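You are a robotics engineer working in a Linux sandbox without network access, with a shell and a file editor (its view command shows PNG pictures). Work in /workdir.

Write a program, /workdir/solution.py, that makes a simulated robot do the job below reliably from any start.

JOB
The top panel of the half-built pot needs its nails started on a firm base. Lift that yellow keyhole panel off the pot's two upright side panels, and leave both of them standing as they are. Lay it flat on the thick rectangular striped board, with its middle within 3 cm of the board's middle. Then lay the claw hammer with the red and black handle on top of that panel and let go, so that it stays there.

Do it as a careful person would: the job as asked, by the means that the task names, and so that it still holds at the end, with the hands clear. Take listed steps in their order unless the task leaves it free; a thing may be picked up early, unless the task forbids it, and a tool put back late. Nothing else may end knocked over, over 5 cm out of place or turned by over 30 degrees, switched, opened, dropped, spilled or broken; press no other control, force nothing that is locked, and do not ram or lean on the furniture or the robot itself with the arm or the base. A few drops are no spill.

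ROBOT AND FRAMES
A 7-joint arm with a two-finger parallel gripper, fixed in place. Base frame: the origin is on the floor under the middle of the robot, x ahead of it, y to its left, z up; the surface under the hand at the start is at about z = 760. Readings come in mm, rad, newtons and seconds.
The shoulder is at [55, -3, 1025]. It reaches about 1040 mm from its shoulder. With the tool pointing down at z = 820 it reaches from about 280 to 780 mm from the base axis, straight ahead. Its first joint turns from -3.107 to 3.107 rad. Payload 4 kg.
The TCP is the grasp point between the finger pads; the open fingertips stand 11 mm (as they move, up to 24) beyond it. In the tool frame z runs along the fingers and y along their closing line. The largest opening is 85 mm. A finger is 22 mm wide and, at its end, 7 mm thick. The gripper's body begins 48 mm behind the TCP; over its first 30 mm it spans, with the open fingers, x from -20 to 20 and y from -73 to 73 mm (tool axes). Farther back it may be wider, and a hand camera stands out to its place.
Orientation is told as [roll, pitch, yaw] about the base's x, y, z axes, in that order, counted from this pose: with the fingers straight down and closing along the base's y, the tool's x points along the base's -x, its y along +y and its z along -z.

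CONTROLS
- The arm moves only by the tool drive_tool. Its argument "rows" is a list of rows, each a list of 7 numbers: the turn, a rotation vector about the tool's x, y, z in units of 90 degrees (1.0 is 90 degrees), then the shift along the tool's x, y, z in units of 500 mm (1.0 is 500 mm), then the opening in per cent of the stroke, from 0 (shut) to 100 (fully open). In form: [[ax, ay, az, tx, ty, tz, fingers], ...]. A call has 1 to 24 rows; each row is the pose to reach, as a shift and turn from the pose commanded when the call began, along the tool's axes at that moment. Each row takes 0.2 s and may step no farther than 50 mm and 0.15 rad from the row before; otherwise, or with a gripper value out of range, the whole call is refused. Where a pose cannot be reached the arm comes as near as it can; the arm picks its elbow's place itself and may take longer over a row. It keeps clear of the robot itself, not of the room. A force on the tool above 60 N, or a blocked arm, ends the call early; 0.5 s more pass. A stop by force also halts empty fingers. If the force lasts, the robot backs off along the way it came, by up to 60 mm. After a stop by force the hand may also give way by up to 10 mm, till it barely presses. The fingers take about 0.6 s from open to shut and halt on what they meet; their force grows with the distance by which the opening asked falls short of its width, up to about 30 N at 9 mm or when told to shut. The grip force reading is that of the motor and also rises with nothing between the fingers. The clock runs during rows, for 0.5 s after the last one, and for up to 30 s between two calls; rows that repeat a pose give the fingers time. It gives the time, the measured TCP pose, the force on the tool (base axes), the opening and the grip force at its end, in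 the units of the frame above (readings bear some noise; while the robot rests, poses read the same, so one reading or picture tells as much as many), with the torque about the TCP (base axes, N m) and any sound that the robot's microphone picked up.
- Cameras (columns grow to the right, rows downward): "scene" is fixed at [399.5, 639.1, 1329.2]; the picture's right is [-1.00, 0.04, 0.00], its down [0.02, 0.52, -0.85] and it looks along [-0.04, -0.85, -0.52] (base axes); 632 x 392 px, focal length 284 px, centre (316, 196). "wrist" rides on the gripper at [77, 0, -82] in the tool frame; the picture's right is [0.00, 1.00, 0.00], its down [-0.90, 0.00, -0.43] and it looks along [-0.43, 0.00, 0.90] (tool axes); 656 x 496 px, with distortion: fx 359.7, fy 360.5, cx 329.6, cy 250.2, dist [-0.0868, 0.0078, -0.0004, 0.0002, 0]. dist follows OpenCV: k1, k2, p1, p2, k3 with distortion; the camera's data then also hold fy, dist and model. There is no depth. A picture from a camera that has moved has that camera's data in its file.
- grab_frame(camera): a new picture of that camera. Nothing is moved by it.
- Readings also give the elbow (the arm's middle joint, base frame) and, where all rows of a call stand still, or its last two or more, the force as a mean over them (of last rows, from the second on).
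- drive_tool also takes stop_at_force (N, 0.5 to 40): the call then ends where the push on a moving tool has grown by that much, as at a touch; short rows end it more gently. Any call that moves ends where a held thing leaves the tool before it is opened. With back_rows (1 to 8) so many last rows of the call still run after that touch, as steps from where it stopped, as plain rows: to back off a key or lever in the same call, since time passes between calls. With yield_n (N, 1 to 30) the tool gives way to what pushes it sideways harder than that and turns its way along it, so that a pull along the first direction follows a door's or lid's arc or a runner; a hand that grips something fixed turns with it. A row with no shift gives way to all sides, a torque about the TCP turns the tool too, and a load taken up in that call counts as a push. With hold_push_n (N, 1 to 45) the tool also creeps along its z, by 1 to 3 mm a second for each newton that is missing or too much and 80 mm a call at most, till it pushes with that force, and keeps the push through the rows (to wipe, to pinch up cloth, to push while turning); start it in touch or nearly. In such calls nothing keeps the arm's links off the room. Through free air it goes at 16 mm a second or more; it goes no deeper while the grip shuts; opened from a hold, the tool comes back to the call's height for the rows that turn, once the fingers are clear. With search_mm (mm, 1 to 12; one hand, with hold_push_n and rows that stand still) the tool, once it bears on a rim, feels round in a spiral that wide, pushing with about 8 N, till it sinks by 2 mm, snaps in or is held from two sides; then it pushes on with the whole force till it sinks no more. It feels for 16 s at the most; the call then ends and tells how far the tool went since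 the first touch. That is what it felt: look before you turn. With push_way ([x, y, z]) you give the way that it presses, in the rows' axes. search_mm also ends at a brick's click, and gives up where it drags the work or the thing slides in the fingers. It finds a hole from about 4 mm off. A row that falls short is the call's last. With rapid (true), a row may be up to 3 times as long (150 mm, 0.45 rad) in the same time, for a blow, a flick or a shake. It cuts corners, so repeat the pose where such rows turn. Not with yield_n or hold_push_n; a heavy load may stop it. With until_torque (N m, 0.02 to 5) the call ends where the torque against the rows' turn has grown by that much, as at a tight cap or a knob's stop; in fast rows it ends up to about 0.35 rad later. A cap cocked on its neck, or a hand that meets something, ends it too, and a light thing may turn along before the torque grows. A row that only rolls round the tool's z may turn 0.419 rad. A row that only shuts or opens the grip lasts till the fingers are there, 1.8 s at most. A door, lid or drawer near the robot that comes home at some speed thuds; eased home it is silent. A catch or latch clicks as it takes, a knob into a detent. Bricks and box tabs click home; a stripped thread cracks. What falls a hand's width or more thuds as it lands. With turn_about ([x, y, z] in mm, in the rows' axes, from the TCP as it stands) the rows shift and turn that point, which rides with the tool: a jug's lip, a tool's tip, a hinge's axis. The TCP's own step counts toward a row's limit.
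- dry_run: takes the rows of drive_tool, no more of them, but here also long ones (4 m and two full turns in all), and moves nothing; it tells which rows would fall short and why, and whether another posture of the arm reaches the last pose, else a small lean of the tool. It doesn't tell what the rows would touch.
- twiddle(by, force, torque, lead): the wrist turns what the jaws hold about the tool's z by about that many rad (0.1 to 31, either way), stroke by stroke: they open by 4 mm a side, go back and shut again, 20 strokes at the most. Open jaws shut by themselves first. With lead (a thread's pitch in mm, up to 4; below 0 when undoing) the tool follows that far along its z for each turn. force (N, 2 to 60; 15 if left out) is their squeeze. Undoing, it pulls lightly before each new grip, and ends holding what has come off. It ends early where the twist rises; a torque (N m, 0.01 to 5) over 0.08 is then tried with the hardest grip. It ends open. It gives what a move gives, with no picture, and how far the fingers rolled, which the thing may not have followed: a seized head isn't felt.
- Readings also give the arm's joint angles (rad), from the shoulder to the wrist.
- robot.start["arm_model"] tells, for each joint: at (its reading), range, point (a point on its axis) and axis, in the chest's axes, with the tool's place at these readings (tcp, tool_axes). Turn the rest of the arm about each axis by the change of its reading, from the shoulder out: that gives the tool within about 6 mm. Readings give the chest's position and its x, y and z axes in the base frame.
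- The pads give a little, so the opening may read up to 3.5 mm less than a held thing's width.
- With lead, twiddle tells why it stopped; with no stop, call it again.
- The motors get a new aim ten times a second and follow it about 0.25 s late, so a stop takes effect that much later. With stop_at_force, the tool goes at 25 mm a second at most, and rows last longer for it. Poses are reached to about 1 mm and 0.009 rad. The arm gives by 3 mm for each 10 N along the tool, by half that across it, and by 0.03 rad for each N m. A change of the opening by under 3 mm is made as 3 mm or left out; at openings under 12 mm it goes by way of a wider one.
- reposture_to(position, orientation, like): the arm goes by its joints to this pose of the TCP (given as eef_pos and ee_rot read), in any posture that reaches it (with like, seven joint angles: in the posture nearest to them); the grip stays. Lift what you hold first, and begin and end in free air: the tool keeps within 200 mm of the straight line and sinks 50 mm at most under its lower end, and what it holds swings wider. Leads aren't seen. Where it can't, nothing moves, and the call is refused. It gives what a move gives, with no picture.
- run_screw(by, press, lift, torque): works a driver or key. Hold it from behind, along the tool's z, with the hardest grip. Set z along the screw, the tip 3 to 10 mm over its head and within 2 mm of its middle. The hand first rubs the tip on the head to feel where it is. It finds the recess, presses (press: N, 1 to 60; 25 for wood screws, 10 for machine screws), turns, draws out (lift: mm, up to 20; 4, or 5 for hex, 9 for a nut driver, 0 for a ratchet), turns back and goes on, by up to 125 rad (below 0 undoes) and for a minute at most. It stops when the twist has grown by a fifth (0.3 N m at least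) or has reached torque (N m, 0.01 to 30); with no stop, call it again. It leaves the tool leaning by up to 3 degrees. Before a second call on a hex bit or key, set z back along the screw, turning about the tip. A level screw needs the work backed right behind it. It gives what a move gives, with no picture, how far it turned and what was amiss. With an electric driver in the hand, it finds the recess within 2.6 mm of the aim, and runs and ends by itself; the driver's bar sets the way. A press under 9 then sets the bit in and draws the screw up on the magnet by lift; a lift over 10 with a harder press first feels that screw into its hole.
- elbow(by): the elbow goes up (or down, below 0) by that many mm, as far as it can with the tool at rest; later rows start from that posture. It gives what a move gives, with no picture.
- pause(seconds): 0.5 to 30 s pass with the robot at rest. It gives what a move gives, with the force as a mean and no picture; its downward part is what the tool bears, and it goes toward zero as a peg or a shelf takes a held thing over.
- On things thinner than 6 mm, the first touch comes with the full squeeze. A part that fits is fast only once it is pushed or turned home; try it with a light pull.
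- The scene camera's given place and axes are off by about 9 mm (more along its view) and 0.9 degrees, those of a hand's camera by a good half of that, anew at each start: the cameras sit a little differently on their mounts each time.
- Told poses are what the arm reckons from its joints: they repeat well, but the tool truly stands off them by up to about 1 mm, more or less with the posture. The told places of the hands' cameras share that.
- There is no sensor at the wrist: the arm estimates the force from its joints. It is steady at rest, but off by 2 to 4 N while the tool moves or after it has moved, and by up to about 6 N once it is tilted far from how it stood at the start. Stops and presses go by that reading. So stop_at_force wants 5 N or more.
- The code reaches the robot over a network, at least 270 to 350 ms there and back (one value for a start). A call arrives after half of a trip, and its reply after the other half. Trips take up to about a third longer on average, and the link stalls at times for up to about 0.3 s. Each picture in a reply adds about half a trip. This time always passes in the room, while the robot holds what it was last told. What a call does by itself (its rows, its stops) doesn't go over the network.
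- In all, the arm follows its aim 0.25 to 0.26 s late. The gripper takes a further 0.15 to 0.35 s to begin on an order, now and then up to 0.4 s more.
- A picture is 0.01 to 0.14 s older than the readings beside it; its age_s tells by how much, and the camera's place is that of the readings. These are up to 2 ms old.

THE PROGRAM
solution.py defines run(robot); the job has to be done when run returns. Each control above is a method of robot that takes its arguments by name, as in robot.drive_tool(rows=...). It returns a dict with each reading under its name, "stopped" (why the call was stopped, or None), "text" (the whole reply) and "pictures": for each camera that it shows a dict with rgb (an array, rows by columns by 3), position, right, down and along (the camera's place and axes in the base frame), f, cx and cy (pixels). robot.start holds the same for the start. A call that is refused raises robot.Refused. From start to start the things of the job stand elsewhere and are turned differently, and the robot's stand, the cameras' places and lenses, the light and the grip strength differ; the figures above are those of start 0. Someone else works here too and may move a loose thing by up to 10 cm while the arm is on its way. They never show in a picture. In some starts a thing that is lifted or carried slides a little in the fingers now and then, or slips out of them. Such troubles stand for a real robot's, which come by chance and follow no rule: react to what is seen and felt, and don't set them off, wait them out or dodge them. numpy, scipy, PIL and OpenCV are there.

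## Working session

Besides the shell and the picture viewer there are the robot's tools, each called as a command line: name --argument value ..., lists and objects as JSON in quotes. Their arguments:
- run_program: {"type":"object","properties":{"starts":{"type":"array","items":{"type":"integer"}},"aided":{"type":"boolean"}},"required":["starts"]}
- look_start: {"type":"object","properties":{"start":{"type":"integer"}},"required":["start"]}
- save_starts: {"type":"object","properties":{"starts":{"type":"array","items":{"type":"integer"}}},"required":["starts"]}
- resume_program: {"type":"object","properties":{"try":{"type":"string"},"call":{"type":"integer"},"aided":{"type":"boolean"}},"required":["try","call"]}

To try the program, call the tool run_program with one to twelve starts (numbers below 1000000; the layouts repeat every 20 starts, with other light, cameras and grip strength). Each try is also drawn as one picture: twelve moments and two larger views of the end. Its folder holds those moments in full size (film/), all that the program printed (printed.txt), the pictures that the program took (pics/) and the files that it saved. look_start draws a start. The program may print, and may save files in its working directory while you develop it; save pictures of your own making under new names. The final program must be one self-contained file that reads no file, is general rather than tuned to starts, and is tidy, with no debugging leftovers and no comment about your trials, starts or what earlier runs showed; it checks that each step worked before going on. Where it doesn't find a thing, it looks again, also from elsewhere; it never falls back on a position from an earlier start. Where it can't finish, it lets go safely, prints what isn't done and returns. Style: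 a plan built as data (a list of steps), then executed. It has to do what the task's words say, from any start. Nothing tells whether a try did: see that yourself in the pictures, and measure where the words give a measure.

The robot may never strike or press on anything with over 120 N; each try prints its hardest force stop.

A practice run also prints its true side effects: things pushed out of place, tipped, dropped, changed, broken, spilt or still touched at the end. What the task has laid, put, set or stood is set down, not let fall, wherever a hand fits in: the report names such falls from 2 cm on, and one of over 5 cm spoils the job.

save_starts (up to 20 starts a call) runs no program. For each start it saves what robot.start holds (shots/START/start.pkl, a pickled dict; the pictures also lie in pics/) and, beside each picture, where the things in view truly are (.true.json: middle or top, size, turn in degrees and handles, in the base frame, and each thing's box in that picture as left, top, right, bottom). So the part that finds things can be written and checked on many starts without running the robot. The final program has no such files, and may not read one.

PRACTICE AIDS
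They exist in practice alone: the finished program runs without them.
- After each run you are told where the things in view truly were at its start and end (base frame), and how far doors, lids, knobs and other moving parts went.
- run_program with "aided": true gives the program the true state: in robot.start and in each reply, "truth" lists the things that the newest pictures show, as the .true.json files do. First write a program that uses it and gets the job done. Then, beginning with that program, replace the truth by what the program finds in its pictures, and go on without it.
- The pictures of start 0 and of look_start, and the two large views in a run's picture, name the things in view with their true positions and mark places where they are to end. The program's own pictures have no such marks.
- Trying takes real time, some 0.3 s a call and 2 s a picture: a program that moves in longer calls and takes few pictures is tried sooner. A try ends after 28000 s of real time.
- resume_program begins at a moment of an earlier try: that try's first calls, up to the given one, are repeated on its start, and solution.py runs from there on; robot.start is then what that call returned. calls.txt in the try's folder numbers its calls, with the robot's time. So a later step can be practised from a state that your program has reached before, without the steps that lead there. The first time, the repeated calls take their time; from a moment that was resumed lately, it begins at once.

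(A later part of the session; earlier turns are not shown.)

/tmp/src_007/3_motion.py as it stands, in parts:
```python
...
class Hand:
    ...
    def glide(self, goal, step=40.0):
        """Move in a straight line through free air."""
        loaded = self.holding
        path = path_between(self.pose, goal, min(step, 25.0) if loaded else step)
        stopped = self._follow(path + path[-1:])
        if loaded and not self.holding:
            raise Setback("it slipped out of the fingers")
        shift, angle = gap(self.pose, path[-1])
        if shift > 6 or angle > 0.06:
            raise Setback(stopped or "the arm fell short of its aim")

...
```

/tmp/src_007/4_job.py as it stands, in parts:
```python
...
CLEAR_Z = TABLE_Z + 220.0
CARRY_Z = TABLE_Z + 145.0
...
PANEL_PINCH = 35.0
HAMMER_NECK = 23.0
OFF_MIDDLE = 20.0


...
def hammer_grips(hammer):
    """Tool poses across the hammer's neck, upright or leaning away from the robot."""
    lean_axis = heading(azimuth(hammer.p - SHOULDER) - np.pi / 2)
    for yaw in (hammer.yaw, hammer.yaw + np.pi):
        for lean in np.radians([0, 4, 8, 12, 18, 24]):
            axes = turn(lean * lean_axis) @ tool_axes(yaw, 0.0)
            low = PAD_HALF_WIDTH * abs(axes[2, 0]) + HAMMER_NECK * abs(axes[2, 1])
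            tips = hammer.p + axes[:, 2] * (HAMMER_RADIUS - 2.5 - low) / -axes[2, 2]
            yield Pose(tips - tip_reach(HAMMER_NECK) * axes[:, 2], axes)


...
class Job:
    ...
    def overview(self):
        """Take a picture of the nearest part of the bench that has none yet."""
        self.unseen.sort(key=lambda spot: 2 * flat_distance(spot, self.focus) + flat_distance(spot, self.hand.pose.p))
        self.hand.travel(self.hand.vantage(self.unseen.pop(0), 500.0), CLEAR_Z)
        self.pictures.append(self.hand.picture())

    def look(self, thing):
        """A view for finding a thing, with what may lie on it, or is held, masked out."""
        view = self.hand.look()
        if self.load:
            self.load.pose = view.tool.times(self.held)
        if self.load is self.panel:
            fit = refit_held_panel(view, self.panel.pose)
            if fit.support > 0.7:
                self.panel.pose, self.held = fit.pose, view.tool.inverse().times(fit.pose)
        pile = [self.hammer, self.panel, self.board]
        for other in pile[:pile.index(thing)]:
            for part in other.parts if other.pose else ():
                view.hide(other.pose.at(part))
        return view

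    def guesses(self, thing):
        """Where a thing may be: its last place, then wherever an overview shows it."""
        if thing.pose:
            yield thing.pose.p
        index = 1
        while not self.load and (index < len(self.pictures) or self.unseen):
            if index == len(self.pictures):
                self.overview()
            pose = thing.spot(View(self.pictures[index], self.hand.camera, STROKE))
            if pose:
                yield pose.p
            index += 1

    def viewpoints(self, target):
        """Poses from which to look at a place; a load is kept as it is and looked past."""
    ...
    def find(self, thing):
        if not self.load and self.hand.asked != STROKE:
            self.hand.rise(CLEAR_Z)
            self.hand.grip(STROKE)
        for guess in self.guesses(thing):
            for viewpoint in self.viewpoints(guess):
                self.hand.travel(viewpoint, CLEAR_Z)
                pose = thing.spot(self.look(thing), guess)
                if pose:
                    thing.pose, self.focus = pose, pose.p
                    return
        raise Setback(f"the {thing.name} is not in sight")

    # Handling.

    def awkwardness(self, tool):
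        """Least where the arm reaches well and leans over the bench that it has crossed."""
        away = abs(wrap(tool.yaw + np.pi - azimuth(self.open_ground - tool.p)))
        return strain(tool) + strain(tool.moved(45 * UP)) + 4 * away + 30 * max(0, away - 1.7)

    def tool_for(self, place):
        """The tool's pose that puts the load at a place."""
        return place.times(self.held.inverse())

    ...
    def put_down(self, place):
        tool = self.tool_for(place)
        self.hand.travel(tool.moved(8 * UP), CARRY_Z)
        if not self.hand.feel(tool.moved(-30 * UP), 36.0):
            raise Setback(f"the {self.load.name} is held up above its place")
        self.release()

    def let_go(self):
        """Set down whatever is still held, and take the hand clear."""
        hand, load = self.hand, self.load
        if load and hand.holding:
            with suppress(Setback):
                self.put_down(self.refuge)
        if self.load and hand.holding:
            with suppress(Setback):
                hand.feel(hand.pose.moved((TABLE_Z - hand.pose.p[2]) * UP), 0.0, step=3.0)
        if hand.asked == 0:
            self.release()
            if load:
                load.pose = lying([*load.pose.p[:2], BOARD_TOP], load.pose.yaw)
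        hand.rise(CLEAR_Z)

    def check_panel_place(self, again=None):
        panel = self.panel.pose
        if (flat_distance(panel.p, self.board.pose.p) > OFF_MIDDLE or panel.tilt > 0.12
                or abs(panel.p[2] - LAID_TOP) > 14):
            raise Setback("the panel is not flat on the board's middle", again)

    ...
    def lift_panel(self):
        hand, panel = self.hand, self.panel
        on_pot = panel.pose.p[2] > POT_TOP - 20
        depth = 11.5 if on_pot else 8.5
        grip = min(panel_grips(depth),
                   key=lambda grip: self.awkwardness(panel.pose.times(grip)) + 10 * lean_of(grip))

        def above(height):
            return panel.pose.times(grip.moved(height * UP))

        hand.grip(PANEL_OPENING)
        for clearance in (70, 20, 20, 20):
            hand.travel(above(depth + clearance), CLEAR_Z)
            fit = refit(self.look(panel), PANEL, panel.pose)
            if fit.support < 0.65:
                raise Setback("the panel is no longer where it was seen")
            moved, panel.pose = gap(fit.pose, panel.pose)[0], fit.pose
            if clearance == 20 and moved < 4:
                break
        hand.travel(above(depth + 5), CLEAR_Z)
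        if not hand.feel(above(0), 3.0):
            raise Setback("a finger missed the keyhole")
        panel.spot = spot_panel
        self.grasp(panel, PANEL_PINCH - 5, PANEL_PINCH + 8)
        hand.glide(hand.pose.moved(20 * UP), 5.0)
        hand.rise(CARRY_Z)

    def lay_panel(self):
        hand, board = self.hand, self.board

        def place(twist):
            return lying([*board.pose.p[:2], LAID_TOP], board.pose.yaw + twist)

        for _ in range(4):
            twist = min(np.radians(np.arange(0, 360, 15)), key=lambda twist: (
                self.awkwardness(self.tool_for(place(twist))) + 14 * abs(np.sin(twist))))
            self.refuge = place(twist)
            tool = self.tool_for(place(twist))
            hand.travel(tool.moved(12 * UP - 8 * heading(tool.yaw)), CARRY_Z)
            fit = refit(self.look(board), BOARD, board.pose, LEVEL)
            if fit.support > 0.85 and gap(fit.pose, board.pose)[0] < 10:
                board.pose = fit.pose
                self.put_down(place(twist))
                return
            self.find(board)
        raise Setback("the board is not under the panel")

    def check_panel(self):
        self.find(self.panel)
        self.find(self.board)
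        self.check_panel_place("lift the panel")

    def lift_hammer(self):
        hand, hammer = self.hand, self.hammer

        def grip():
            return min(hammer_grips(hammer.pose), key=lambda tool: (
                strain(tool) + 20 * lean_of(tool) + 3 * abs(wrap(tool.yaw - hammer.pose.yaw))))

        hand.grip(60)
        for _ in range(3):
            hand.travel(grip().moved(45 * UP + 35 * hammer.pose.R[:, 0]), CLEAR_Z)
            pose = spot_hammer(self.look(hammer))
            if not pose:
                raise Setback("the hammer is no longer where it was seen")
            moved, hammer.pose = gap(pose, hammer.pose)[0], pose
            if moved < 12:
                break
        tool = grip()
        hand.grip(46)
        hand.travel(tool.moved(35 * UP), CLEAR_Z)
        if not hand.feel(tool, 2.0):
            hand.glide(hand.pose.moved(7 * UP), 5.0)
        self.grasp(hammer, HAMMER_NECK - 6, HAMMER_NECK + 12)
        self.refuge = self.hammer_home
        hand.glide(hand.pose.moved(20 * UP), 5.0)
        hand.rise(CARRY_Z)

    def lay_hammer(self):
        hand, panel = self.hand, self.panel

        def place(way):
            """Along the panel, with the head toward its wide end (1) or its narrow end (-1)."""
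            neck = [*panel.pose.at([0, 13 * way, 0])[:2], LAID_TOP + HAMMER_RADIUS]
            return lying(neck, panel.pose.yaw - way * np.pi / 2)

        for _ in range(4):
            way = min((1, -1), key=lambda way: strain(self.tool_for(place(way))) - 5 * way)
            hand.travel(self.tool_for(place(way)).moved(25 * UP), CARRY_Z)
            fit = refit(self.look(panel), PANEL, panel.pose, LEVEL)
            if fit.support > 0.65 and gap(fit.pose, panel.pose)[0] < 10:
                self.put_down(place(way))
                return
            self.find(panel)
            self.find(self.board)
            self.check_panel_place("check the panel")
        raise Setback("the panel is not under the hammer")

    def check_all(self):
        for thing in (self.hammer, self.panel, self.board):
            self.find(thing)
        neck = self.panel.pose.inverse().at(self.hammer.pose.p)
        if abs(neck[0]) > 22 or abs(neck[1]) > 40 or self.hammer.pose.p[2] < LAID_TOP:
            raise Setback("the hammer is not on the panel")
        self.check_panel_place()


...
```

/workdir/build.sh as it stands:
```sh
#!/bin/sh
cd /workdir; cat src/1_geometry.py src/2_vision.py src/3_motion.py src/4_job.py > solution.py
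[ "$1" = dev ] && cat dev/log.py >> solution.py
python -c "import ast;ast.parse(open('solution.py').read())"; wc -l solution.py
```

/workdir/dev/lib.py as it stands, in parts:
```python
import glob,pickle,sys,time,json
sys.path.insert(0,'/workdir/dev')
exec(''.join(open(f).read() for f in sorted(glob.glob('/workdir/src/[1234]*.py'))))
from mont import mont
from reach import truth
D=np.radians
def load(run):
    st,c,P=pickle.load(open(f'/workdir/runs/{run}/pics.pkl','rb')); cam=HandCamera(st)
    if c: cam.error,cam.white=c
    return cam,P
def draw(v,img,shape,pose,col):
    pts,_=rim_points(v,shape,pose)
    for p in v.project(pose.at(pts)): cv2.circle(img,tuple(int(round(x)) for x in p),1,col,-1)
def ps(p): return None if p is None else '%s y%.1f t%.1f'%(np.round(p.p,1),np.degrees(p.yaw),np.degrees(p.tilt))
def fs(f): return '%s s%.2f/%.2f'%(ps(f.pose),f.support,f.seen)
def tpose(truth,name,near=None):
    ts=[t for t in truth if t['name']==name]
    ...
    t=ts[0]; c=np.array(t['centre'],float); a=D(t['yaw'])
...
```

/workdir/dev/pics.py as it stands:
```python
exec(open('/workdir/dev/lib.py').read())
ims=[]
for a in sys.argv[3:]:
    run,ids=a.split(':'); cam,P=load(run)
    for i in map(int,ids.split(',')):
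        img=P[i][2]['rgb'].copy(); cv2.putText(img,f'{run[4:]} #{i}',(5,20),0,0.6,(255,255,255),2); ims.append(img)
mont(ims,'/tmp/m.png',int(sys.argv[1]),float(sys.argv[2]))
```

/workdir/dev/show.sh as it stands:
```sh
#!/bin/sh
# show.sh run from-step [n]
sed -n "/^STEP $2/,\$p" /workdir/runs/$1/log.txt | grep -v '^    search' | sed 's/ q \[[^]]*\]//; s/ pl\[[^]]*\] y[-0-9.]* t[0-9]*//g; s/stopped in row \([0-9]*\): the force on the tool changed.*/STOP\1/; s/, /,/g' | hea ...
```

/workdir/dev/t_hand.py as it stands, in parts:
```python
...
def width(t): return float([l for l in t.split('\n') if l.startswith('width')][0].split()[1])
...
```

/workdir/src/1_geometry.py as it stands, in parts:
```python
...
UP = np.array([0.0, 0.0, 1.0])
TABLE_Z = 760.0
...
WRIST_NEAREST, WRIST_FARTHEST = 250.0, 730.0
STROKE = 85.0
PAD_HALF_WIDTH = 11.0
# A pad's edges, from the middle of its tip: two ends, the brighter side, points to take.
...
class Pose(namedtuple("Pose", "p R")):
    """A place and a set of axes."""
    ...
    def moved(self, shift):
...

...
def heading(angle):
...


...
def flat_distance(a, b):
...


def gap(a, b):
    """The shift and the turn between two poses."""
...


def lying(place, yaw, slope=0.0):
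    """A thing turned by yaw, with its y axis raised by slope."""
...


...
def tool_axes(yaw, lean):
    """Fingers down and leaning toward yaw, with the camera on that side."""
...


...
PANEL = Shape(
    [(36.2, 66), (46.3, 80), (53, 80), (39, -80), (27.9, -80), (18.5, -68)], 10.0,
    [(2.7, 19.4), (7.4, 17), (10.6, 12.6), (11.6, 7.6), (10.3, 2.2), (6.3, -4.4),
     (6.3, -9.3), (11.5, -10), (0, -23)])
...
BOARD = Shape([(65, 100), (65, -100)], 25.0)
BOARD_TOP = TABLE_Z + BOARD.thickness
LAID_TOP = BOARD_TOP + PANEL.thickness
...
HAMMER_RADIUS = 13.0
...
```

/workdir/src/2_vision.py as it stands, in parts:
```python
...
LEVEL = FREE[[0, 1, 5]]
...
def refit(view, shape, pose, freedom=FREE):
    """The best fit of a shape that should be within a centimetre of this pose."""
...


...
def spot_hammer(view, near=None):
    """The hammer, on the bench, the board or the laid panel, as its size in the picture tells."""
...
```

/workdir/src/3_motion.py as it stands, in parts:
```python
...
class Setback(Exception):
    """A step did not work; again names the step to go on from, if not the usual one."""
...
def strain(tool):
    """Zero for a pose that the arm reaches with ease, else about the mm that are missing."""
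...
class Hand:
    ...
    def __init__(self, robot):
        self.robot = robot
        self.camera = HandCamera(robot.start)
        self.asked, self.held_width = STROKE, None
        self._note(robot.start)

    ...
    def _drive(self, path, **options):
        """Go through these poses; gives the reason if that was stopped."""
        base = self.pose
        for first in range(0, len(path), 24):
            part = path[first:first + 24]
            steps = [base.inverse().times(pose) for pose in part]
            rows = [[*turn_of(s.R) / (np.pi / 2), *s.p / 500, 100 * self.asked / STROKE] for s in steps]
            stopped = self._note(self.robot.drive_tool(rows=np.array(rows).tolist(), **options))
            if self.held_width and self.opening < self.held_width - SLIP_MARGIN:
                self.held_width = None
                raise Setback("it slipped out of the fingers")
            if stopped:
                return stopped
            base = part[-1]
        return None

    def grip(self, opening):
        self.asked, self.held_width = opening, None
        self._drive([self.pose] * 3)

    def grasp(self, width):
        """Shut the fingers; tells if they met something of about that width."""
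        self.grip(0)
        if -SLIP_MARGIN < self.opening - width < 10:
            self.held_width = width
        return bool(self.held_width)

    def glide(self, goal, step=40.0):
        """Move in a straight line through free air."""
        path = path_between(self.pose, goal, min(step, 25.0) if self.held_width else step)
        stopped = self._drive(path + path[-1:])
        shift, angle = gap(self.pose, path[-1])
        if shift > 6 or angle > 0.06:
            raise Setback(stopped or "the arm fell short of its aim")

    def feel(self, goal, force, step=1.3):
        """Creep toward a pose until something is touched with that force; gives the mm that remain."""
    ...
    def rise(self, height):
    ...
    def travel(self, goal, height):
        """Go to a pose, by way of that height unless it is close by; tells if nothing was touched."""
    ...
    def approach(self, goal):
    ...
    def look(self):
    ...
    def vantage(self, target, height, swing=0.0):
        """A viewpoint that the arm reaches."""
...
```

```bash
cd /workdir && python - <<'EOF'
def rep(a,b):
    global s
    assert s.count(a)==1,(s.count(a),a)
    s=s.replace(a,b)
p='src/3_motion.py'; s=open(p).read()
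rep('''        base = self.pose
        for first''','''        base, loaded = self.pose, self.holding
        for first''')
rep('''            if self.held_width and self.opening < self.held_width - SLIP_MARGIN:
                self.held_width = None
                raise''','''            if loaded and not self.holding:
                raise''')
rep('''    def grip(self, opening):
        self.asked, self.held_width = opening, None
        self._drive([self.pose] * 3)

    def grasp(self, width):
        """Shut the fingers; tells if they met something of about that width."""
        self.grip(0)
        if -SLIP_MARGIN < self.opening - width < 10:
            self.held_width = width
        return bool(self.held_width)
''','''    def grip(self, opening):
        self.asked, self.holding = opening, False
        self._drive([self.pose] * 3)
        self.holding = opening == 0 and self.opening > EMPTY_OPENING
''')
rep('if self.held_width else step','if self.holding else step')
rep('self.asked, self.held_width = STROKE, None','self.asked, self.holding = STROKE, False')
rep('''        base, loaded = self.pose, self.holding
''','''        base = self.pose
''')
rep('''            if loaded and not self.holding:
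                raise''','''            if self.holding and self.opening < EMPTY_OPENING:
                self.holding = False
                raise''')
open(p,'w').write(s)
p='src/1_geometry.py'; s=open(p).read()
rep('''STROKE = 85.0
''','''STROKE, EMPTY_OPENING = 85.0, 6.0
''')
open(p,'w').write(s)

p='src/4_job.py'; s=open(p).read()
rep('''HAMMER_NECK = 23.0
''','''HAMMER_NECK = 23.0
HAMMER_BALANCE = -13.0
''')
rep('''    """Tool poses across the hammer's neck, upright or leaning away from the robot."""
''','''    """Tool poses across the hammer's neck near the head, upright or leaning away from the robot."""
    spot = hammer.at([HAMMER_BALANCE, 0, 0])
''')
rep('tips = hammer.p + axes','tips = spot + axes')
rep('''            if fit.support > 0.7:
                self.panel.pose''','''            if fit.support > 0.88:
                self.panel.pose''')
rep('''            yield thing.pose.p
''','''            yield thing.pose
''')
rep('''                yield pose.p
''','''                yield pose
''')
rep('self.viewpoints(guess):','self.viewpoints(guess.p):')
rep('''                self.hand.travel(viewpoint, CLEAR_Z)
''','''                self.hand.approach(viewpoint)
''')
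rep('''        self.hand.travel(self.hand.vantage(self.unseen.pop(0), 500.0), CLEAR_Z)
''','''        self.hand.approach(self.hand.vantage(self.unseen.pop(0), 500.0))
''')
rep('''        raise Setback(f"the {thing.name} is not in sight")
''','''        raise Setback(f"the {thing.name} is not in sight")

    def still_there(self, thing, shape):
        """Look from here, else from higher up; tells if a thing lies where it was last seen."""
        before = thing.pose
        fit = refit(self.look(thing), shape, before, LEVEL)
        if fit.support > 0.75 and gap(fit.pose, before)[0] < 10:
            thing.pose = fit.pose
            return True
        self.find(thing)
        return flat_distance(thing.pose.p, before.p) < 10
''')
rep('''        if not self.hand.feel(tool.moved(-30 * UP), 36.0):
            raise Setback(f"the {self.load.name} is held up above its place")
''','''        below = tool.moved(-40 * UP)
        if self.hand.feel(below, 5.0) > 44 and self.hand.feel(below, 9.0) > 54:
            raise Setback(f"the {self.load.name} is held up above its place")
''')
rep('''                hand.feel(hand.pose.moved((TABLE_Z - hand.pose.p[2]) * UP), 0.0, step=3.0)
''','''                hand.feel(hand.pose.moved((TABLE_Z - hand.pose.p[2]) * UP), 9.0, step=3.0)
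''')
rep('''            hand.travel(above(depth + clearance), CLEAR_Z)
''','''            hand.approach(above(depth + clearance))
''')
rep('''        hand.travel(above(depth + 5), CLEAR_Z)
        if not hand.feel(above(0), 3.0):
''','''        hand.approach(above(depth + 5))
        if hand.feel(above(0), 5.0) > 3 and hand.feel(above(0), 9.0) > 3:
''')
a=s.index('    def lay_panel(self):'); b=s.index('    def check_panel(self):')
s=s[:a]+'''    def lay_panel(self):
        board = self.board

        def place():
            def at(twist):
                return lying([*board.pose.p[:2], LAID_TOP], board.pose.yaw + twist)

            return at(min(np.radians(np.arange(0, 360, 15)), key=lambda twist: (
                self.awkwardness(self.tool_for(at(twist))) + 14 * abs(np.sin(twist)))))

        for _ in range(4):
            tool = self.tool_for(place())
            self.hand.travel(tool.moved(12 * UP - 8 * heading(tool.yaw)), CARRY_Z)
            if self.still_there(board, BOARD):
                self.refuge = place()
                self.put_down(self.refuge)
                return
        raise Setback("the board is not under the panel")

'''+s[b:]
a=s.index('        hand.grip(60)'); b=s.index('    def check_all(self):')
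s=s[:a]+'''        hand.grip(60)
        for _ in range(3):
            hand.approach(grip().moved(45 * UP + 48 * hammer.pose.R[:, 0]))
            pose = spot_hammer(self.look(hammer))
            if not pose:
                raise Setback("the hammer is no longer where it was seen")
            moved, hammer.pose = flat_distance(pose.p, hammer.pose.p), pose
            if moved < 12:
                break
        tool = grip()
        hand.grip(46)
        hand.approach(tool.moved(35 * UP))
        if hand.feel(tool.moved((TABLE_Z + HAMMER_RADIUS - hammer.pose.p[2]) * UP), 6.0) > 1.5:
            hand.glide(hand.pose.moved(4.5 * UP), 5.0)
        hammer.pose = hammer.pose.moved((hand.pose.p[2] - tool.p[2]) * UP)
        self.grasp(hammer, HAMMER_NECK - 6, HAMMER_NECK + 12)
        self.refuge = self.hammer_home
        hand.glide(hand.pose.moved(20 * UP), 5.0)
        hand.rise(CARRY_Z)

    def lay_hammer(self):
        panel = self.panel

        def place():
            """Along the panel, with the head toward its wide end if the arm allows."""
            def at(way):
                neck = [*panel.pose.at([0, 8 * way, 0])[:2], LAID_TOP + HAMMER_RADIUS]
                return lying(neck, panel.pose.yaw - way * np.pi / 2)

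            return at(min((1, -1), key=lambda way: strain(self.tool_for(at(way))) - 5 * way))

        for _ in range(4):
            tool = self.tool_for(place())
            self.hand.travel(tool.moved(30 * UP + 28 * place().R[:, 0] - 22 * heading(tool.yaw)), CARRY_Z)
            if self.still_there(panel, PANEL):
                self.put_down(place())
                return
            self.find(self.board)
            self.check_panel_place("check the panel")
        raise Setback("the panel is not under the hammer")

'''+s[b:]
rep('self.hammer.pose.p[2] < LAID_TOP:','self.hammer.pose.p[2] < BOARD_TOP:')
open(p,'w').write(s)
EOF
./build.sh dev; python - <<'EOF'
exec(open('/workdir/dev/lib.py').read())
# check tool yaw convention vs camera side
A=tool_axes(0.0,0.0); print(A, Pose(np.zeros(3),A).yaw)
EOF
```

```text
1098 solution.py
[[ 1.0000000e+00 -1.2246468e-16  0.0000000e+00]
 [-1.2246468e-16 -1.0000000e+00  0.0000000e+00]
 [ 0.0000000e+00  0.0000000e+00 -1.0000000e+00]] -1.2246467991473532e-16
```

```bash
cd /workdir && sed -i 's/\[0, 8 \* way, 0\]/[0, 10 * way, 0]/; s/30 \* UP + 28 \* place/30 * UP + 32 * place/' src/4_job.py && ./build.sh dev
```

```text
1098 solution.py
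```

run_program --starts '[0,13,2,3,4,5]' --aided true

```text
start 0: the program ran to its end; ended at 218 s after 87 calls; force stops 0; side effects: none; picture: runs/008_start0/film.png
truly, at the start (base frame, mm): drilled keyhole panel middle [812.0, -177.0, 836.0], turned 38.0 degrees; scrap board middle [468.0, 134.0, 772.0], turned -94.0 degrees; claw hammer middle [593.0, -238.0, 773.0], turned -123.0 degrees; plain panel middle [841.0, -146.0, 798.0], turned 123.0 degrees; plain panel middle [776.0, -197.0, 798.0], turned 133.0 degrees; drill trigger middle [399.0, -479.0, 785.0], slid to -0.0 (shut 0.0, open 8.0); electric drill middle [410.0, -472.0, 784.0], turned -8.0 degrees
truly, at the end (base frame, mm): drilled keyhole panel middle [468.0, 134.0, 790.0], turned 86.0 degrees; scrap board middle [468.0, 134.0, 772.0], turned -94.0 degrees; claw hammer middle [490.0, 128.0, 807.0], turned -4.0 degrees; plain panel middle [841.0, -146.0, 798.0], turned 123.0 degrees; plain panel middle [776.0, -197.0, 798.0], turned 133.0 degrees; wooden pot middle [572.0, 303.0, 841.0], turned -88.0 degrees; wooden pot middle [673.0, 318.0, 842.0], turned -89.0 degrees; wooden pot middle [664.0, 422.0, 841.0], turned -88.0 degrees
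truly, parts that move: drill trigger slides from 0 (shut) to 8 (open) mm: -0 at the start, -0 to -0 on the way, -0 at the end; drill chuck turns from 0 (shut) to 360 (open) degrees: -0 at the start, -0 to -0 on the way, -0 at the end; pliers handle turns from 0 (shut) to 30 (open) degrees: 0 at the start, 0 to 0 on the way, 0 at the end
Done: the panel lies on the board and the hammer on the panel.

start 13: the program ran to its end; ended at 173 s after 76 calls; force stops 0; side effects: none; picture: runs/008_start13/film.png
truly, at the start (base frame, mm): drilled keyhole panel middle [812.0, 273.0, 836.0], turned 38.0 degrees; scrap board middle [533.0, 449.0, 772.0], turned 153.0 degrees; claw hammer middle [593.0, 212.0, 773.0], turned -123.0 degrees; plain panel middle [841.0, 304.0, 798.0], turned 123.0 degrees; plain panel middle [776.0, 253.0, 798.0], turned 133.0 degrees
truly, at the end (base frame, mm): drilled keyhole panel middle [532.0, 451.0, 790.0], turned 153.0 degrees; scrap board middle [533.0, 449.0, 772.0], turned 153.0 degrees; claw hammer middle [518.0, 438.0, 807.0], turned -116.0 degrees; plain panel middle [841.0, 304.0, 798.0], turned 123.0 degrees; plain panel middle [776.0, 253.0, 798.0], turned 133.0 degrees; tool drawer middle [405.0, 530.0, 636.0], slid to 0.0 (shut 0.0, open 300.0); wooden pot middle [572.0, 753.0, 841.0], turned -88.0 degrees; nail middle [722.0, 159.0, 763.0], turned -3.0 degrees; nail middle [700.0, 135.0, 763.0], turned -15.0 degrees; nail middle [692.0, 121.0, 763.0], turned -28.0 degrees; rubber mat middle [828.0, 456.0, 761.0], turned -90.0 degrees; drilled keyhole panel middle [821.0, 561.0, 799.0], turned -118.0 degrees; clear tub middle [748.0, 122.0, 789.0], turned -121.0 degrees; wooden pot middle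 [673.0, 768.0, 842.0], turned -89.0 degrees
truly, parts that move: drill trigger slides from 0 (shut) to 8 (open) mm: -0 at the start, -0 to -0 on the way, -0 at the end; tool drawer slides from 0 (shut) to 300 (open) mm: 0 at the start, 0 to 0 on the way, 0 at the end; drill chuck turns from 0 (shut) to 360 (open) degrees: -0 at the start, -0 to -0 on the way, -0 at the end; nail drawer slides from 0 (shut) to 300 (open) mm: 0 at the start, 0 to 0 on the way, 0 at the end
Done: the panel lies on the board and the hammer on the panel.

start 2: the program ran to its end; ended at 179 s after 75 calls; force stops 0; side effects: none; picture: runs/008_start2/film.png
truly, at the start (base frame, mm): drilled keyhole panel middle [812.0, -177.0, 836.0], turned 38.0 degrees; scrap board middle [455.0, 35.0, 772.0], turned 114.0 degrees; claw hammer middle [593.0, -238.0, 773.0], turned -123.0 degrees; plain panel middle [841.0, -146.0, 798.0], turned 123.0 degrees; plain panel middle [776.0, -197.0, 798.0], turned 133.0 degrees; drill trigger middle [399.0, -479.0, 785.0], slid to -0.0 (shut 0.0, open 8.0); electric drill middle [410.0, -472.0, 784.0], turned -8.0 degrees; drill chuck middle [500.0, -544.0, 791.0], turned to -0.0 degrees (shut 0.0, open 360.0)
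truly, at the end (base frame, mm): drilled keyhole panel middle [456.0, 35.0, 790.0], turned 114.0 degrees; scrap board middle [455.0, 35.0, 772.0], turned 114.0 degrees; claw hammer middle [477.0, 39.0, 807.0], turned 25.0 degrees; plain panel middle [841.0, -146.0, 798.0], turned 123.0 degrees; plain panel middle [776.0, -197.0, 798.0], turned 133.0 degrees; wooden pot middle [572.0, 303.0, 841.0], turned -88.0 degrees; wooden pot middle [673.0, 318.0, 842.0], turned -89.0 degrees
truly, parts that move: drill trigger slides from 0 (shut) to 8 (open) mm: -0 at the start, -0 to -0 on the way, -0 at the end; drill chuck turns from 0 (shut) to 360 (open) degrees: -0 at the start, -0 to -0 on the way, -0 at the end
Done: the panel lies on the board and the hammer on the panel.

start 3: the program ran to its end; ended at 185 s after 74 calls; force stops 0; side effects: none; picture: runs/008_start3/film.png
truly, at the start (base frame, mm): drilled keyhole panel middle [862.0, -127.0, 836.0], turned 38.0 degrees; scrap board middle [579.0, 54.0, 772.0], turned 163.0 degrees; claw hammer middle [643.0, -188.0, 773.0], turned -123.0 degrees; plain panel middle [891.0, -96.0, 798.0], turned 123.0 degrees; plain panel middle [826.0, -147.0, 798.0], turned 133.0 degrees; tool drawer middle [455.0, 130.0, 636.0], slid to 0.0 (shut 0.0, open 300.0); wooden pot middle [622.0, 353.0, 841.0], turned -88.0 degrees
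truly, at the end (base frame, mm): drilled keyhole panel middle [579.0, 54.0, 790.0], turned 163.0 degrees; scrap board middle [579.0, 54.0, 772.0], turned 163.0 degrees; claw hammer middle [591.0, 70.0, 807.0], turned 73.0 degrees; plain panel middle [891.0, -96.0, 798.0], turned 123.0 degrees; plain panel middle [826.0, -147.0, 798.0], turned 133.0 degrees; wooden pot middle [622.0, 353.0, 841.0], turned -88.0 degrees; tool drawer middle [455.0, 130.0, 636.0], slid to 0.0 (shut 0.0, open 300.0); wooden pot middle [723.0, 368.0, 842.0], turned -89.0 degrees; drilled keyhole panel middle [871.0, 161.0, 799.0], turned -118.0 degrees; rubber mat middle [878.0, 56.0, 761.0], turned -90.0 degrees
truly, parts that move: tool drawer slides from 0 (shut) to 300 (open) mm: 0 at the start, 0 to 0 on the way, 0 at the end; drill chuck turns from 0 (shut) to 360 (open) degrees: -0 at the start, -0 to -0 on the way, -0 at the end; drill trigger slides from 0 (shut) to 8 (open) mm: -0 at the start, -0 to -0 on the way, -0 at the end
Done: the panel lies on the board and the hammer on the panel.

start 4: the program ran to its end; ended at 172 s after 72 calls; force stops 0; side effects: none; picture: runs/008_start4/film.png
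truly, at the start (base frame, mm): drilled keyhole panel middle [862.0, 23.0, 836.0], turned 38.0 degrees; scrap board middle [569.0, 188.0, 772.0], turned -70.0 degrees; claw hammer middle [643.0, -38.0, 773.0], turned -123.0 degrees; plain panel middle [891.0, 54.0, 798.0], turned 123.0 degrees; plain panel middle [826.0, 3.0, 798.0], turned 133.0 degrees; wooden pot middle [622.0, 503.0, 841.0], turned -88.0 degrees
truly, at the end (base frame, mm): drilled keyhole panel middle [571.0, 188.0, 790.0], turned 111.0 degrees; scrap board middle [569.0, 188.0, 772.0], turned -70.0 degrees; claw hammer middle [593.0, 190.0, 807.0], turned 22.0 degrees; plain panel middle [891.0, 54.0, 798.0], turned 123.0 degrees; plain panel middle [826.0, 3.0, 798.0], turned 133.0 degrees; wooden pot middle [622.0, 503.0, 841.0], turned -88.0 degrees; nail middle [772.0, -91.0, 763.0], turned -3.0 degrees
truly, parts that move: drill trigger slides from 0 (shut) to 8 (open) mm: -0 at the start, -0 to -0 on the way, -0 at the end; drill chuck turns from 0 (shut) to 360 (open) degrees: -0 at the start, -0 to -0 on the way, -0 at the end
Done: the panel lies on the board and the hammer on the panel.

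start 5: the program ran to its end; ended at 205 s after 86 calls; force stops 0; side effects: none; picture: runs/008_start5/film.png
truly, at the start (base frame, mm): drilled keyhole panel middle [812.0, -177.0, 836.0], turned 38.0 degrees; scrap board middle [448.0, 100.0, 772.0], turned 104.0 degrees; claw hammer middle [593.0, -238.0, 773.0], turned -123.0 degrees; plain panel middle [841.0, -146.0, 798.0], turned 123.0 degrees; plain panel middle [776.0, -197.0, 798.0], turned 133.0 degrees; drill trigger middle [399.0, -479.0, 785.0], slid to -0.0 (shut 0.0, open 8.0); electric drill middle [410.0, -472.0, 784.0], turned -8.0 degrees; drill chuck middle [500.0, -544.0, 791.0], turned to -0.0 degrees (shut 0.0, open 360.0)
truly, at the end (base frame, mm): drilled keyhole panel middle [447.0, 99.0, 790.0], turned 105.0 degrees; scrap board middle [448.0, 100.0, 772.0], turned 104.0 degrees; claw hammer middle [471.0, 99.0, 807.0], turned 16.0 degrees; plain panel middle [841.0, -146.0, 798.0], turned 123.0 degrees; plain panel middle [776.0, -197.0, 798.0], turned 133.0 degrees; wooden pot middle [572.0, 303.0, 841.0], turned -88.0 degrees; tool drawer middle [405.0, 80.0, 636.0], slid to 0.0 (shut 0.0, open 300.0)
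truly, parts that move: drill trigger slides from 0 (shut) to 8 (open) mm: -0 at the start, -0 to -0 on the way, -0 at the end; drill chuck turns from 0 (shut) to 360 (open) degrees: -0 at the start, -0 to -0 on the way, -0 at the end; pliers handle turns from 0 (shut) to 30 (open) degrees: 0 at the start, 0 to 0 on the way, 0 at the end; tool drawer slides from 0 (shut) to 300 (open) mm: 0 at the start, 0 to 0 on the way, 0 at the end
Done: the panel lies on the board and the hammer on the panel.
```

```bash
cd /workdir && for s in 0 13 5; do echo == $s; dev/show.sh 008_start$s "lay the panel" 200 | grep -v '^  #[0-9]* drive' | cut -c1-150; done; dev/show.sh 008_start0 "lift the hammer" 30
```

```text
== 0
STEP lay the panel on the board
  #39 pic13 dr[460,135,801] y86.0 t0 sc[468,134,772] y-94.0 t0 cl[593,-238,773] y-123.0 t3 dr[845,183,781] y-77.0 t10
    refit_held_panel [460.7 133.9 805.9] y86.1 t0.8 s0.98/0.38
    refit [469.1 133.3 785. ] y85.7 t0.0 s1.00/0.54
STEP check the panel
  #47 pic14 dr[468,134,790] y86.0 t0 sc[468,134,772] y-94.0 t0 cl[593,-238,773] y-123.0 t3
    refit [469.1 134.6 792.6] y85.9 t0.2 s0.99/1.00
    spot_panel [469.1 134.6 792.6] y85.9 t0.2
  #49 pic15 dr[468,134,790] y86.0 t0 sc[468,134,772] y-94.0 t0 cl[593,-238,773] y-123.0 t3
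    spot_board [468.5 134.6 785. ] y85.8 t0.0
STEP find the hammer
    spot_hammer [ 617.2 -215.5  773. ] y-123.0 t0.0
  #51 pic16 dr[468,134,790] y86.0 t0 sc[468,134,772] y-94.0 t0 cl[593,-238,773] y-123.0 t3
    spot_hammer [ 614.6 -217.8  773. ] y-123.8 t0.0
STEP lift the hammer
  #57 pic17 dr[468,134,790] y86.0 t0 sc[468,134,772] y-94.0 t0 cl[593,-238,773] y-123.0 t3
    spot_hammer [ 614.4 -217.5  773. ] y-123.9 t0.0
STEP lay the hammer on the panel
  #71 pic18 dr[468,134,790] y86.0 t0 sc[468,134,772] y-94.0 t0 cl[497,125,846] y-5.0 t14 dr[845,183,781] y-77.0 t10
    refit [476.5 132.8 792.6] y85.7 t0.2 s0.00/0.45
  #74 pic19 dr[468,134,790] y86.0 t0 sc[468,134,772] y-94.0 t0 cl[513,-89,1103] y-5.0 t15
    refit [470.1 135.4 793.7] y85.5 t0.5 s0.99/1.00
    spot_panel [470.1 135.4 793.7] y85.5 t0.5
STEP check the result
  #83 pic20 dr[468,134,790] y86.0 t0 sc[468,134,772] y-94.0 t0 cl[490,128,807] y-4.0 t1
    spot_hammer [462.7 137.3 808. ] y-4.6 t0.0
  #85 pic21 dr[468,134,790] y86.0 t0 sc[468,134,772] y-94.0 t0 cl[490,128,807] y-4.0 t1
    refit [468.6 134.  792.9] y85.7 t0.3 s1.00/0.46
    spot_panel [468.6 134.  792.9] y85.7 t0.3
  #87 pic22 dr[468,134,790] y86.0 t0 sc[468,134,772] y-94.0 t0 cl[490,128,807] y-4.0 t1
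    spot_board [468.4 134.3 785. ] y85.8 t0.0
== 13
STEP lay the panel on the board
  #32 pic9 dr[531,444,801] y154.0 t0 sc[533,449,772] y153.0 t0 cl[593,212,773] y-123.0 t3 dr[845,633,781] y-77.0 t10 dr[843,656,768] y-74.0 t0
    refit_held_panel [531.3 442.3 807.1] y154.1 t0.7 s1.00/0.36
    refit [533.  450.1 785. ] y153.2 t0.0 s1.00/0.50
STEP check the panel
  #40 pic10 dr[532,451,790] y153.0 t0 sc[533,449,772] y153.0 t0 cl[593,212,773] y-123.0 t3
    refit [534.3 452.5 794.5] y153.0 t0.6 s1.00/1.00
    spot_panel [534.3 452.5 794.5] y153.0 t0.6
  #42 pic11 dr[532,451,790] y153.0 t0 sc[533,449,772] y153.0 t0 cl[593,212,773] y-123.0 t3
    spot_board [534.5 451.1 785. ] y153.1 t0.0
STEP find the hammer
    spot_hammer [610.6 236.5 773. ] y-120.9 t0.0
  #44 pic12 dr[532,451,790] y153.0 t0 sc[533,449,772] y153.0 t0 cl[593,212,773] y-123.0 t3
    spot_hammer [615.9 233.4 773. ] y-123.7 t0.0
STEP lift the hammer
  #49 pic13 dr[532,451,790] y153.0 t0 sc[533,449,772] y153.0 t0 cl[593,212,773] y-123.0 t3
    spot_hammer [615.4 232.7 773. ] y-123.9 t0.0
STEP lay the hammer on the panel
  #62 pic14 dr[532,451,790] y153.0 t0 sc[533,449,772] y153.0 t0 cl[495,390,838] y-116.0 t3 dr[845,633,781] y-77.0 t10
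    refit [533.7 452.6 794.5] y153.1 t0.6 s1.00/0.41
STEP check the result
  #72 pic15 dr[532,451,790] y153.0 t0 sc[533,449,772] y153.0 t0 cl[518,438,807] y-116.0 t1
    spot_hammer [538.3 462.6 808. ] y-116.9 t0.0
  #74 pic16 dr[532,451,790] y153.0 t0 sc[533,449,772] y153.0 t0 cl[518,438,807] y-116.0 t1
    refit [533.9 452.8 794.4] y152.8 t1.0 s1.00/0.48
    spot_panel [533.9 452.8 794.4] y152.8 t1.0
  #76 pic17 dr[532,451,790] y153.0 t0 sc[533,449,772] y153.0 t0 cl[518,438,807] y-116.0 t1
    spot_board [534.7 451.3 785. ] y153.1 t0.0
== 5
STEP lay the panel on the board
  #38 pic12 dr[443,98,801] y105.0 t0 sc[448,100,772] y104.0 t0 cl[593,-238,773] y-123.0 t3
    refit_held_panel [441.2  99.5 807.2] y104.2 t1.7 s1.00/0.45
    refit [447.7 101.2 785. ] y103.9 t0.0 s1.00/0.54
STEP check the panel
  #46 pic13 dr[448,100,790] y105.0 t0 sc[448,100,772] y104.0 t0 cl[593,-238,773] y-123.0 t3
    refit [448.9 100.7 793.7] y104.7 t1.2 s1.00/1.00
    spot_panel [448.9 100.7 793.7] y104.7 t1.2
  #48 pic14 dr[448,100,790] y105.0 t0 sc[448,100,772] y104.0 t0 cl[593,-238,773] y-123.0 t3
    spot_board [449.6 101.1 785. ] y103.9 t0.0
STEP find the hammer
    spot_hammer [ 614.8 -219.4  773. ] y-122.7 t0.0
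  #50 pic15 dr[448,100,790] y105.0 t0 sc[448,100,772] y104.0 t0 cl[593,-238,773] y-123.0 t3
    spot_hammer [ 615.2 -218.   773. ] y-123.5 t0.0
STEP lift the hammer
  #56 pic16 dr[448,100,790] y105.0 t0 sc[448,100,772] y104.0 t0 cl[593,-238,773] y-123.0 t3
    spot_hammer [ 616.8 -218.8  773. ] y-125.0 t0.0
STEP lay the hammer on the panel
  #70 pic17 dr[448,100,790] y105.0 t0 sc[448,100,772] y104.0 t0 cl[479,100,840] y16.0 t6
    refit [451.3 102.  793.7] y104.7 t1.2 s0.00/0.45
  #73 pic18 dr[448,100,790] y105.0 t0 sc[448,100,772] y104.0 t0 cl[536,-61,1010] y16.0 t6
    refit [448.9 101.7 793. ] y104.7 t0.4 s1.00/1.00
    spot_panel [448.9 101.7 793. ] y104.7 t0.4
STEP check the result
  #82 pic19 dr[447,99,790] y105.0 t0 sc[448,100,772] y104.0 t0 cl[471,99,807] y16.0 t1
    spot_hammer [442.8  99.3 808. ] y15.1 t0.0
  #84 pic20 dr[447,99,790] y105.0 t0 sc[448,100,772] y104.0 t0 cl[471,99,807] y16.0 t1
    refit [447.8  99.7 794.6] y104.7 t0.7 s1.00/0.46
    spot_panel [447.8  99.7 794.6] y104.7 t0.7
  #86 pic21 dr[447,99,790] y105.0 t0 sc[448,100,772] y104.0 t0 cl[471,99,807] y16.0 t1
    spot_board [449.5 101.3 785. ] y103.9 t0.0
STEP lift the hammer
  #52 drive n3 t125  [555.9,-183.4,999.1] [-0.    0.3   2.78] F [-0.3,0.0,1.7] M [-0.08,-0.11,-0.05] w 60.5  
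  #53 drive n24 t131  [592.0,-242.9,981.6] [-0.    0.    0.98] F [-0.6,0.6,-0.8] M [-0.14,-0.1,0.16] w 60.5  
  #54 drive n6 t133  [595.2,-247.3,980.3] [-0.    0.    0.98] F [1.8,-0.3,-1.6] M [-0.04,0.13,0.2] w 60.5  
  #55 drive n24 t139 10.0 [595.1,-247.1,861.1] [ 0.   -0.    0.98] F [-0.8,-0.6,1.5] M [0.18,-0.23,0.06] w 60.5  
  #56 drive n6 t141 10.0 [595.0,-246.3,831.8] [ 0.   -0.    0.98] F [-0.6,-1.5,1.1] M [0.2,-0.16,0.11] w 60.5  
  #57 pic17 dr[468,134,790] y86.0 t0 sc[468,134,772] y-94.0 t0 cl[593,-238,773] y-123.0 t3
    spot_hammer [ 614.4 -217.5  773. ] y-123.9 t0.0
  #58 drive n3 t143  [595.2,-246.3,831.6] [ 0.   -0.    0.98] F [-1.2,-1.1,0.5] M [0.08,-0.22,0.08] w 46.5  
  #59 drive n11 t146  [595.0,-246.3,980.0] [ 0.   -0.    0.98] F [0.4,0.7,0.1] M [-0.13,-0.08,-0.02] w 46.5  
  #60 drive n3 t148  [621.2,-206.5,980.0] [ 0.   -0.    0.98] F [-1.1,-1.4,0.4] M [0.1,-0.31,0.04] w 46.5  
  #61 drive n24 t153 10.0 [621.3,-207.4,861.0] [ 0.   -0.    0.98] F [-1.3,-1.0,0.0] M [0.22,-0.41,0.13] w 46.5  
  #62 drive n8 t156 10.0 [622.1,-207.6,821.7] [-0.    0.    0.98] F [-1.2,-1.0,0.2] M [0.12,-0.34,0.14] w 46.5  
  #63 drive n24 t162 6.0 [621.5,-206.3,789.8] [ 0.   -0.    0.98] F [-1.1,-1.1,1.7] M [0.13,-0.3,0.1] w 46.5  
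  #64 drive n3 t163 6.0 [621.9,-206.7,786.5] [ 0.   -0.    0.98] F [-0.5,-1.0,1.7] M [0.07,-0.25,0.11] w 46.5  
  #65 drive n3 t165  [621.7,-206.6,786.6] [ 0.   -0.    0.98] F [-1.0,-0.8,2.7] M [0.23,-0.07,0.15] w 22.8  
  #66 drive n7 t167  [621.9,-206.2,806.5] [ 0.   -0.    0.98] F [-0.9,0.6,-3.3] M [-0.19,-0.25,-0.12] w 22.8  
  #67 drive n7 t170  [621.2,-206.0,905.6] [ 0.   -0.    0.98] F [-0.1,-0.2,-3.9] M [-0.06,-0.22,0.01] w 22.8  
STEP lay the hammer on the panel
  #68 drive n24 t175  [484.1,75.8,904.4] [0.   0.   3.03] F [0.0,0.4,-2.3] M [-0.03,-0.27,0.07] w 22.8  
  #69 drive n10 t178  [455.6,134.8,904.1] [0.   0.   3.07] F [-0.4,-2.2,-2.2] M [0.34,-0.35,0.04] w 22.8  
  #70 drive n11 t181 10.0 [455.5,135.6,851.6] [0.   0.   3.07] F [0.2,0.2,-3.6] M [-0.07,-0.23,0.18] w 22.8  
  #71 pic18 dr[468,134,790] y86.0 t0 sc[468,134,772] y-94.0 t0 cl[497,125,846] y-5.0 t14 dr[845,183,781] y-77.0 t10
    refit [476.5 132.8 792.6] y85.7 t0.2 s0.00/0.45
  #72 drive n9 t185  [456.6,135.9,979.3] [0.   0.   3.07] F [-0.1,0.6,-3.6] M [-0.1,-0.14,-0.1] w 22.8  
  #73 drive n17 t189  [471.4,-78.7,1108.0] [0.01 0.   3.07] F [-1.5,0.7,-1.4] M [-0.13,-0.29,-0.05] w 22.8  
  #74 pic19 dr[468,134,790] y86.0 t0 sc[468,134,772] y-94.0 t0 cl[513,-89,1103] y-5.0 t15
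    refit [470.1 135.4 793.7] y85.5 t0.5 s0.99/1.00
    spot_panel [470.1 135.4 793.7] y85.5 t0.5
  #75 drive n20 t195  [446.1,138.2,905.7] [0.   0.   3.07] F [-0.3,-1.0,-1.5] M [0.11,-0.21,0.08] w 22.8  
```

View /workdir/runs/008_start5/film.png

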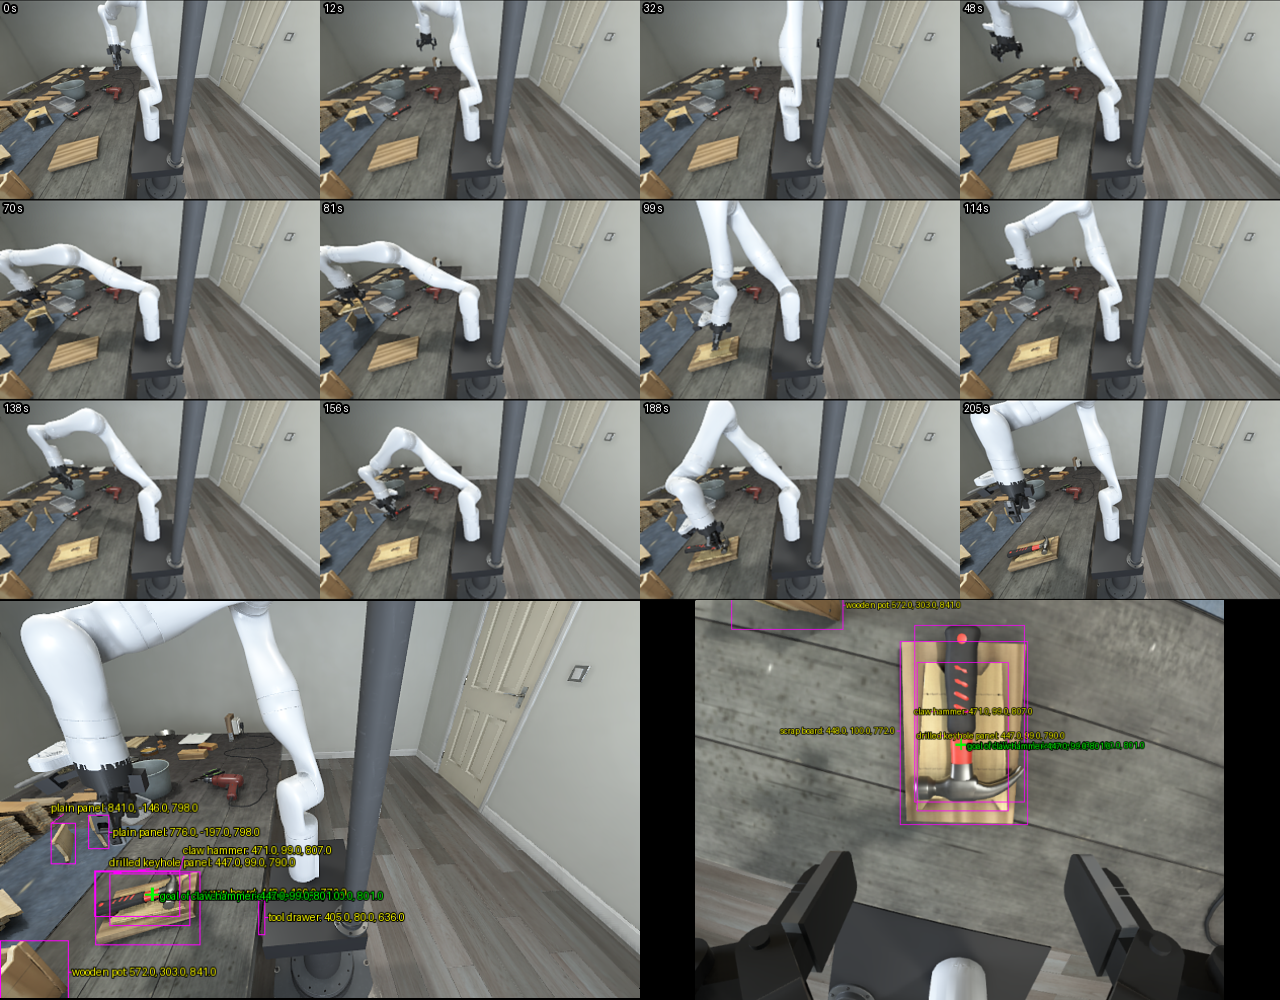

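```bash
cd /workdir && python dev/pics.py 3 0.66 008_start0:18,19 008_start13:14 008_start5:17,16 008_start2:14; for s in 2 3 4; do dev/show.sh 008_start$s "lay the hammer" 200 | grep -v '^  #[0-9]* drive' | cut -c1-150 | head -4; done
```

```text
STEP lay the hammer on the panel
  #57 pic11 sc[455,35,772] y114.0 t0 cl[486,43,838] y26.0 t2 dr[845,183,781] y-77.0 t10
    refit [457.4  37.6 794.8] y114.1 t0.4 s0.00/0.47
  #60 pic12 sc[455,35,772] y114.0 t0 cl[561,-109,1007] y26.0 t3
STEP lay the hammer on the panel
  #58 pic11 dr[579,54,790] y163.0 t0 sc[579,54,772] y163.0 t0 cl[593,80,838] y74.0 t3 dr[895,233,781] y-77.0 t10
    refit [580.3  57.3 793.6] y162.7 t0.6 s0.00/0.46
  #61 pic12 dr[579,54,790] y163.0 t0 sc[579,54,772] y163.0 t0 cl[428,132,1001] y74.0 t3
STEP lay the hammer on the panel
  #56 pic11 dr[571,188,790] y111.0 t0 sc[569,188,772] y-70.0 t0 cl[604,193,839] y21.0 t2 dr[895,383,781] y-77.0 t10 dr[893,406,768] y-74.0 t0
    refit [573.3 188.9 794.7] y110.9 t1.0 s0.00/0.44
  #59 pic12 dr[571,188,790] y111.0 t0 sc[569,188,772] y-70.0 t0 cl[669,33,1005] y21.0 t2
```

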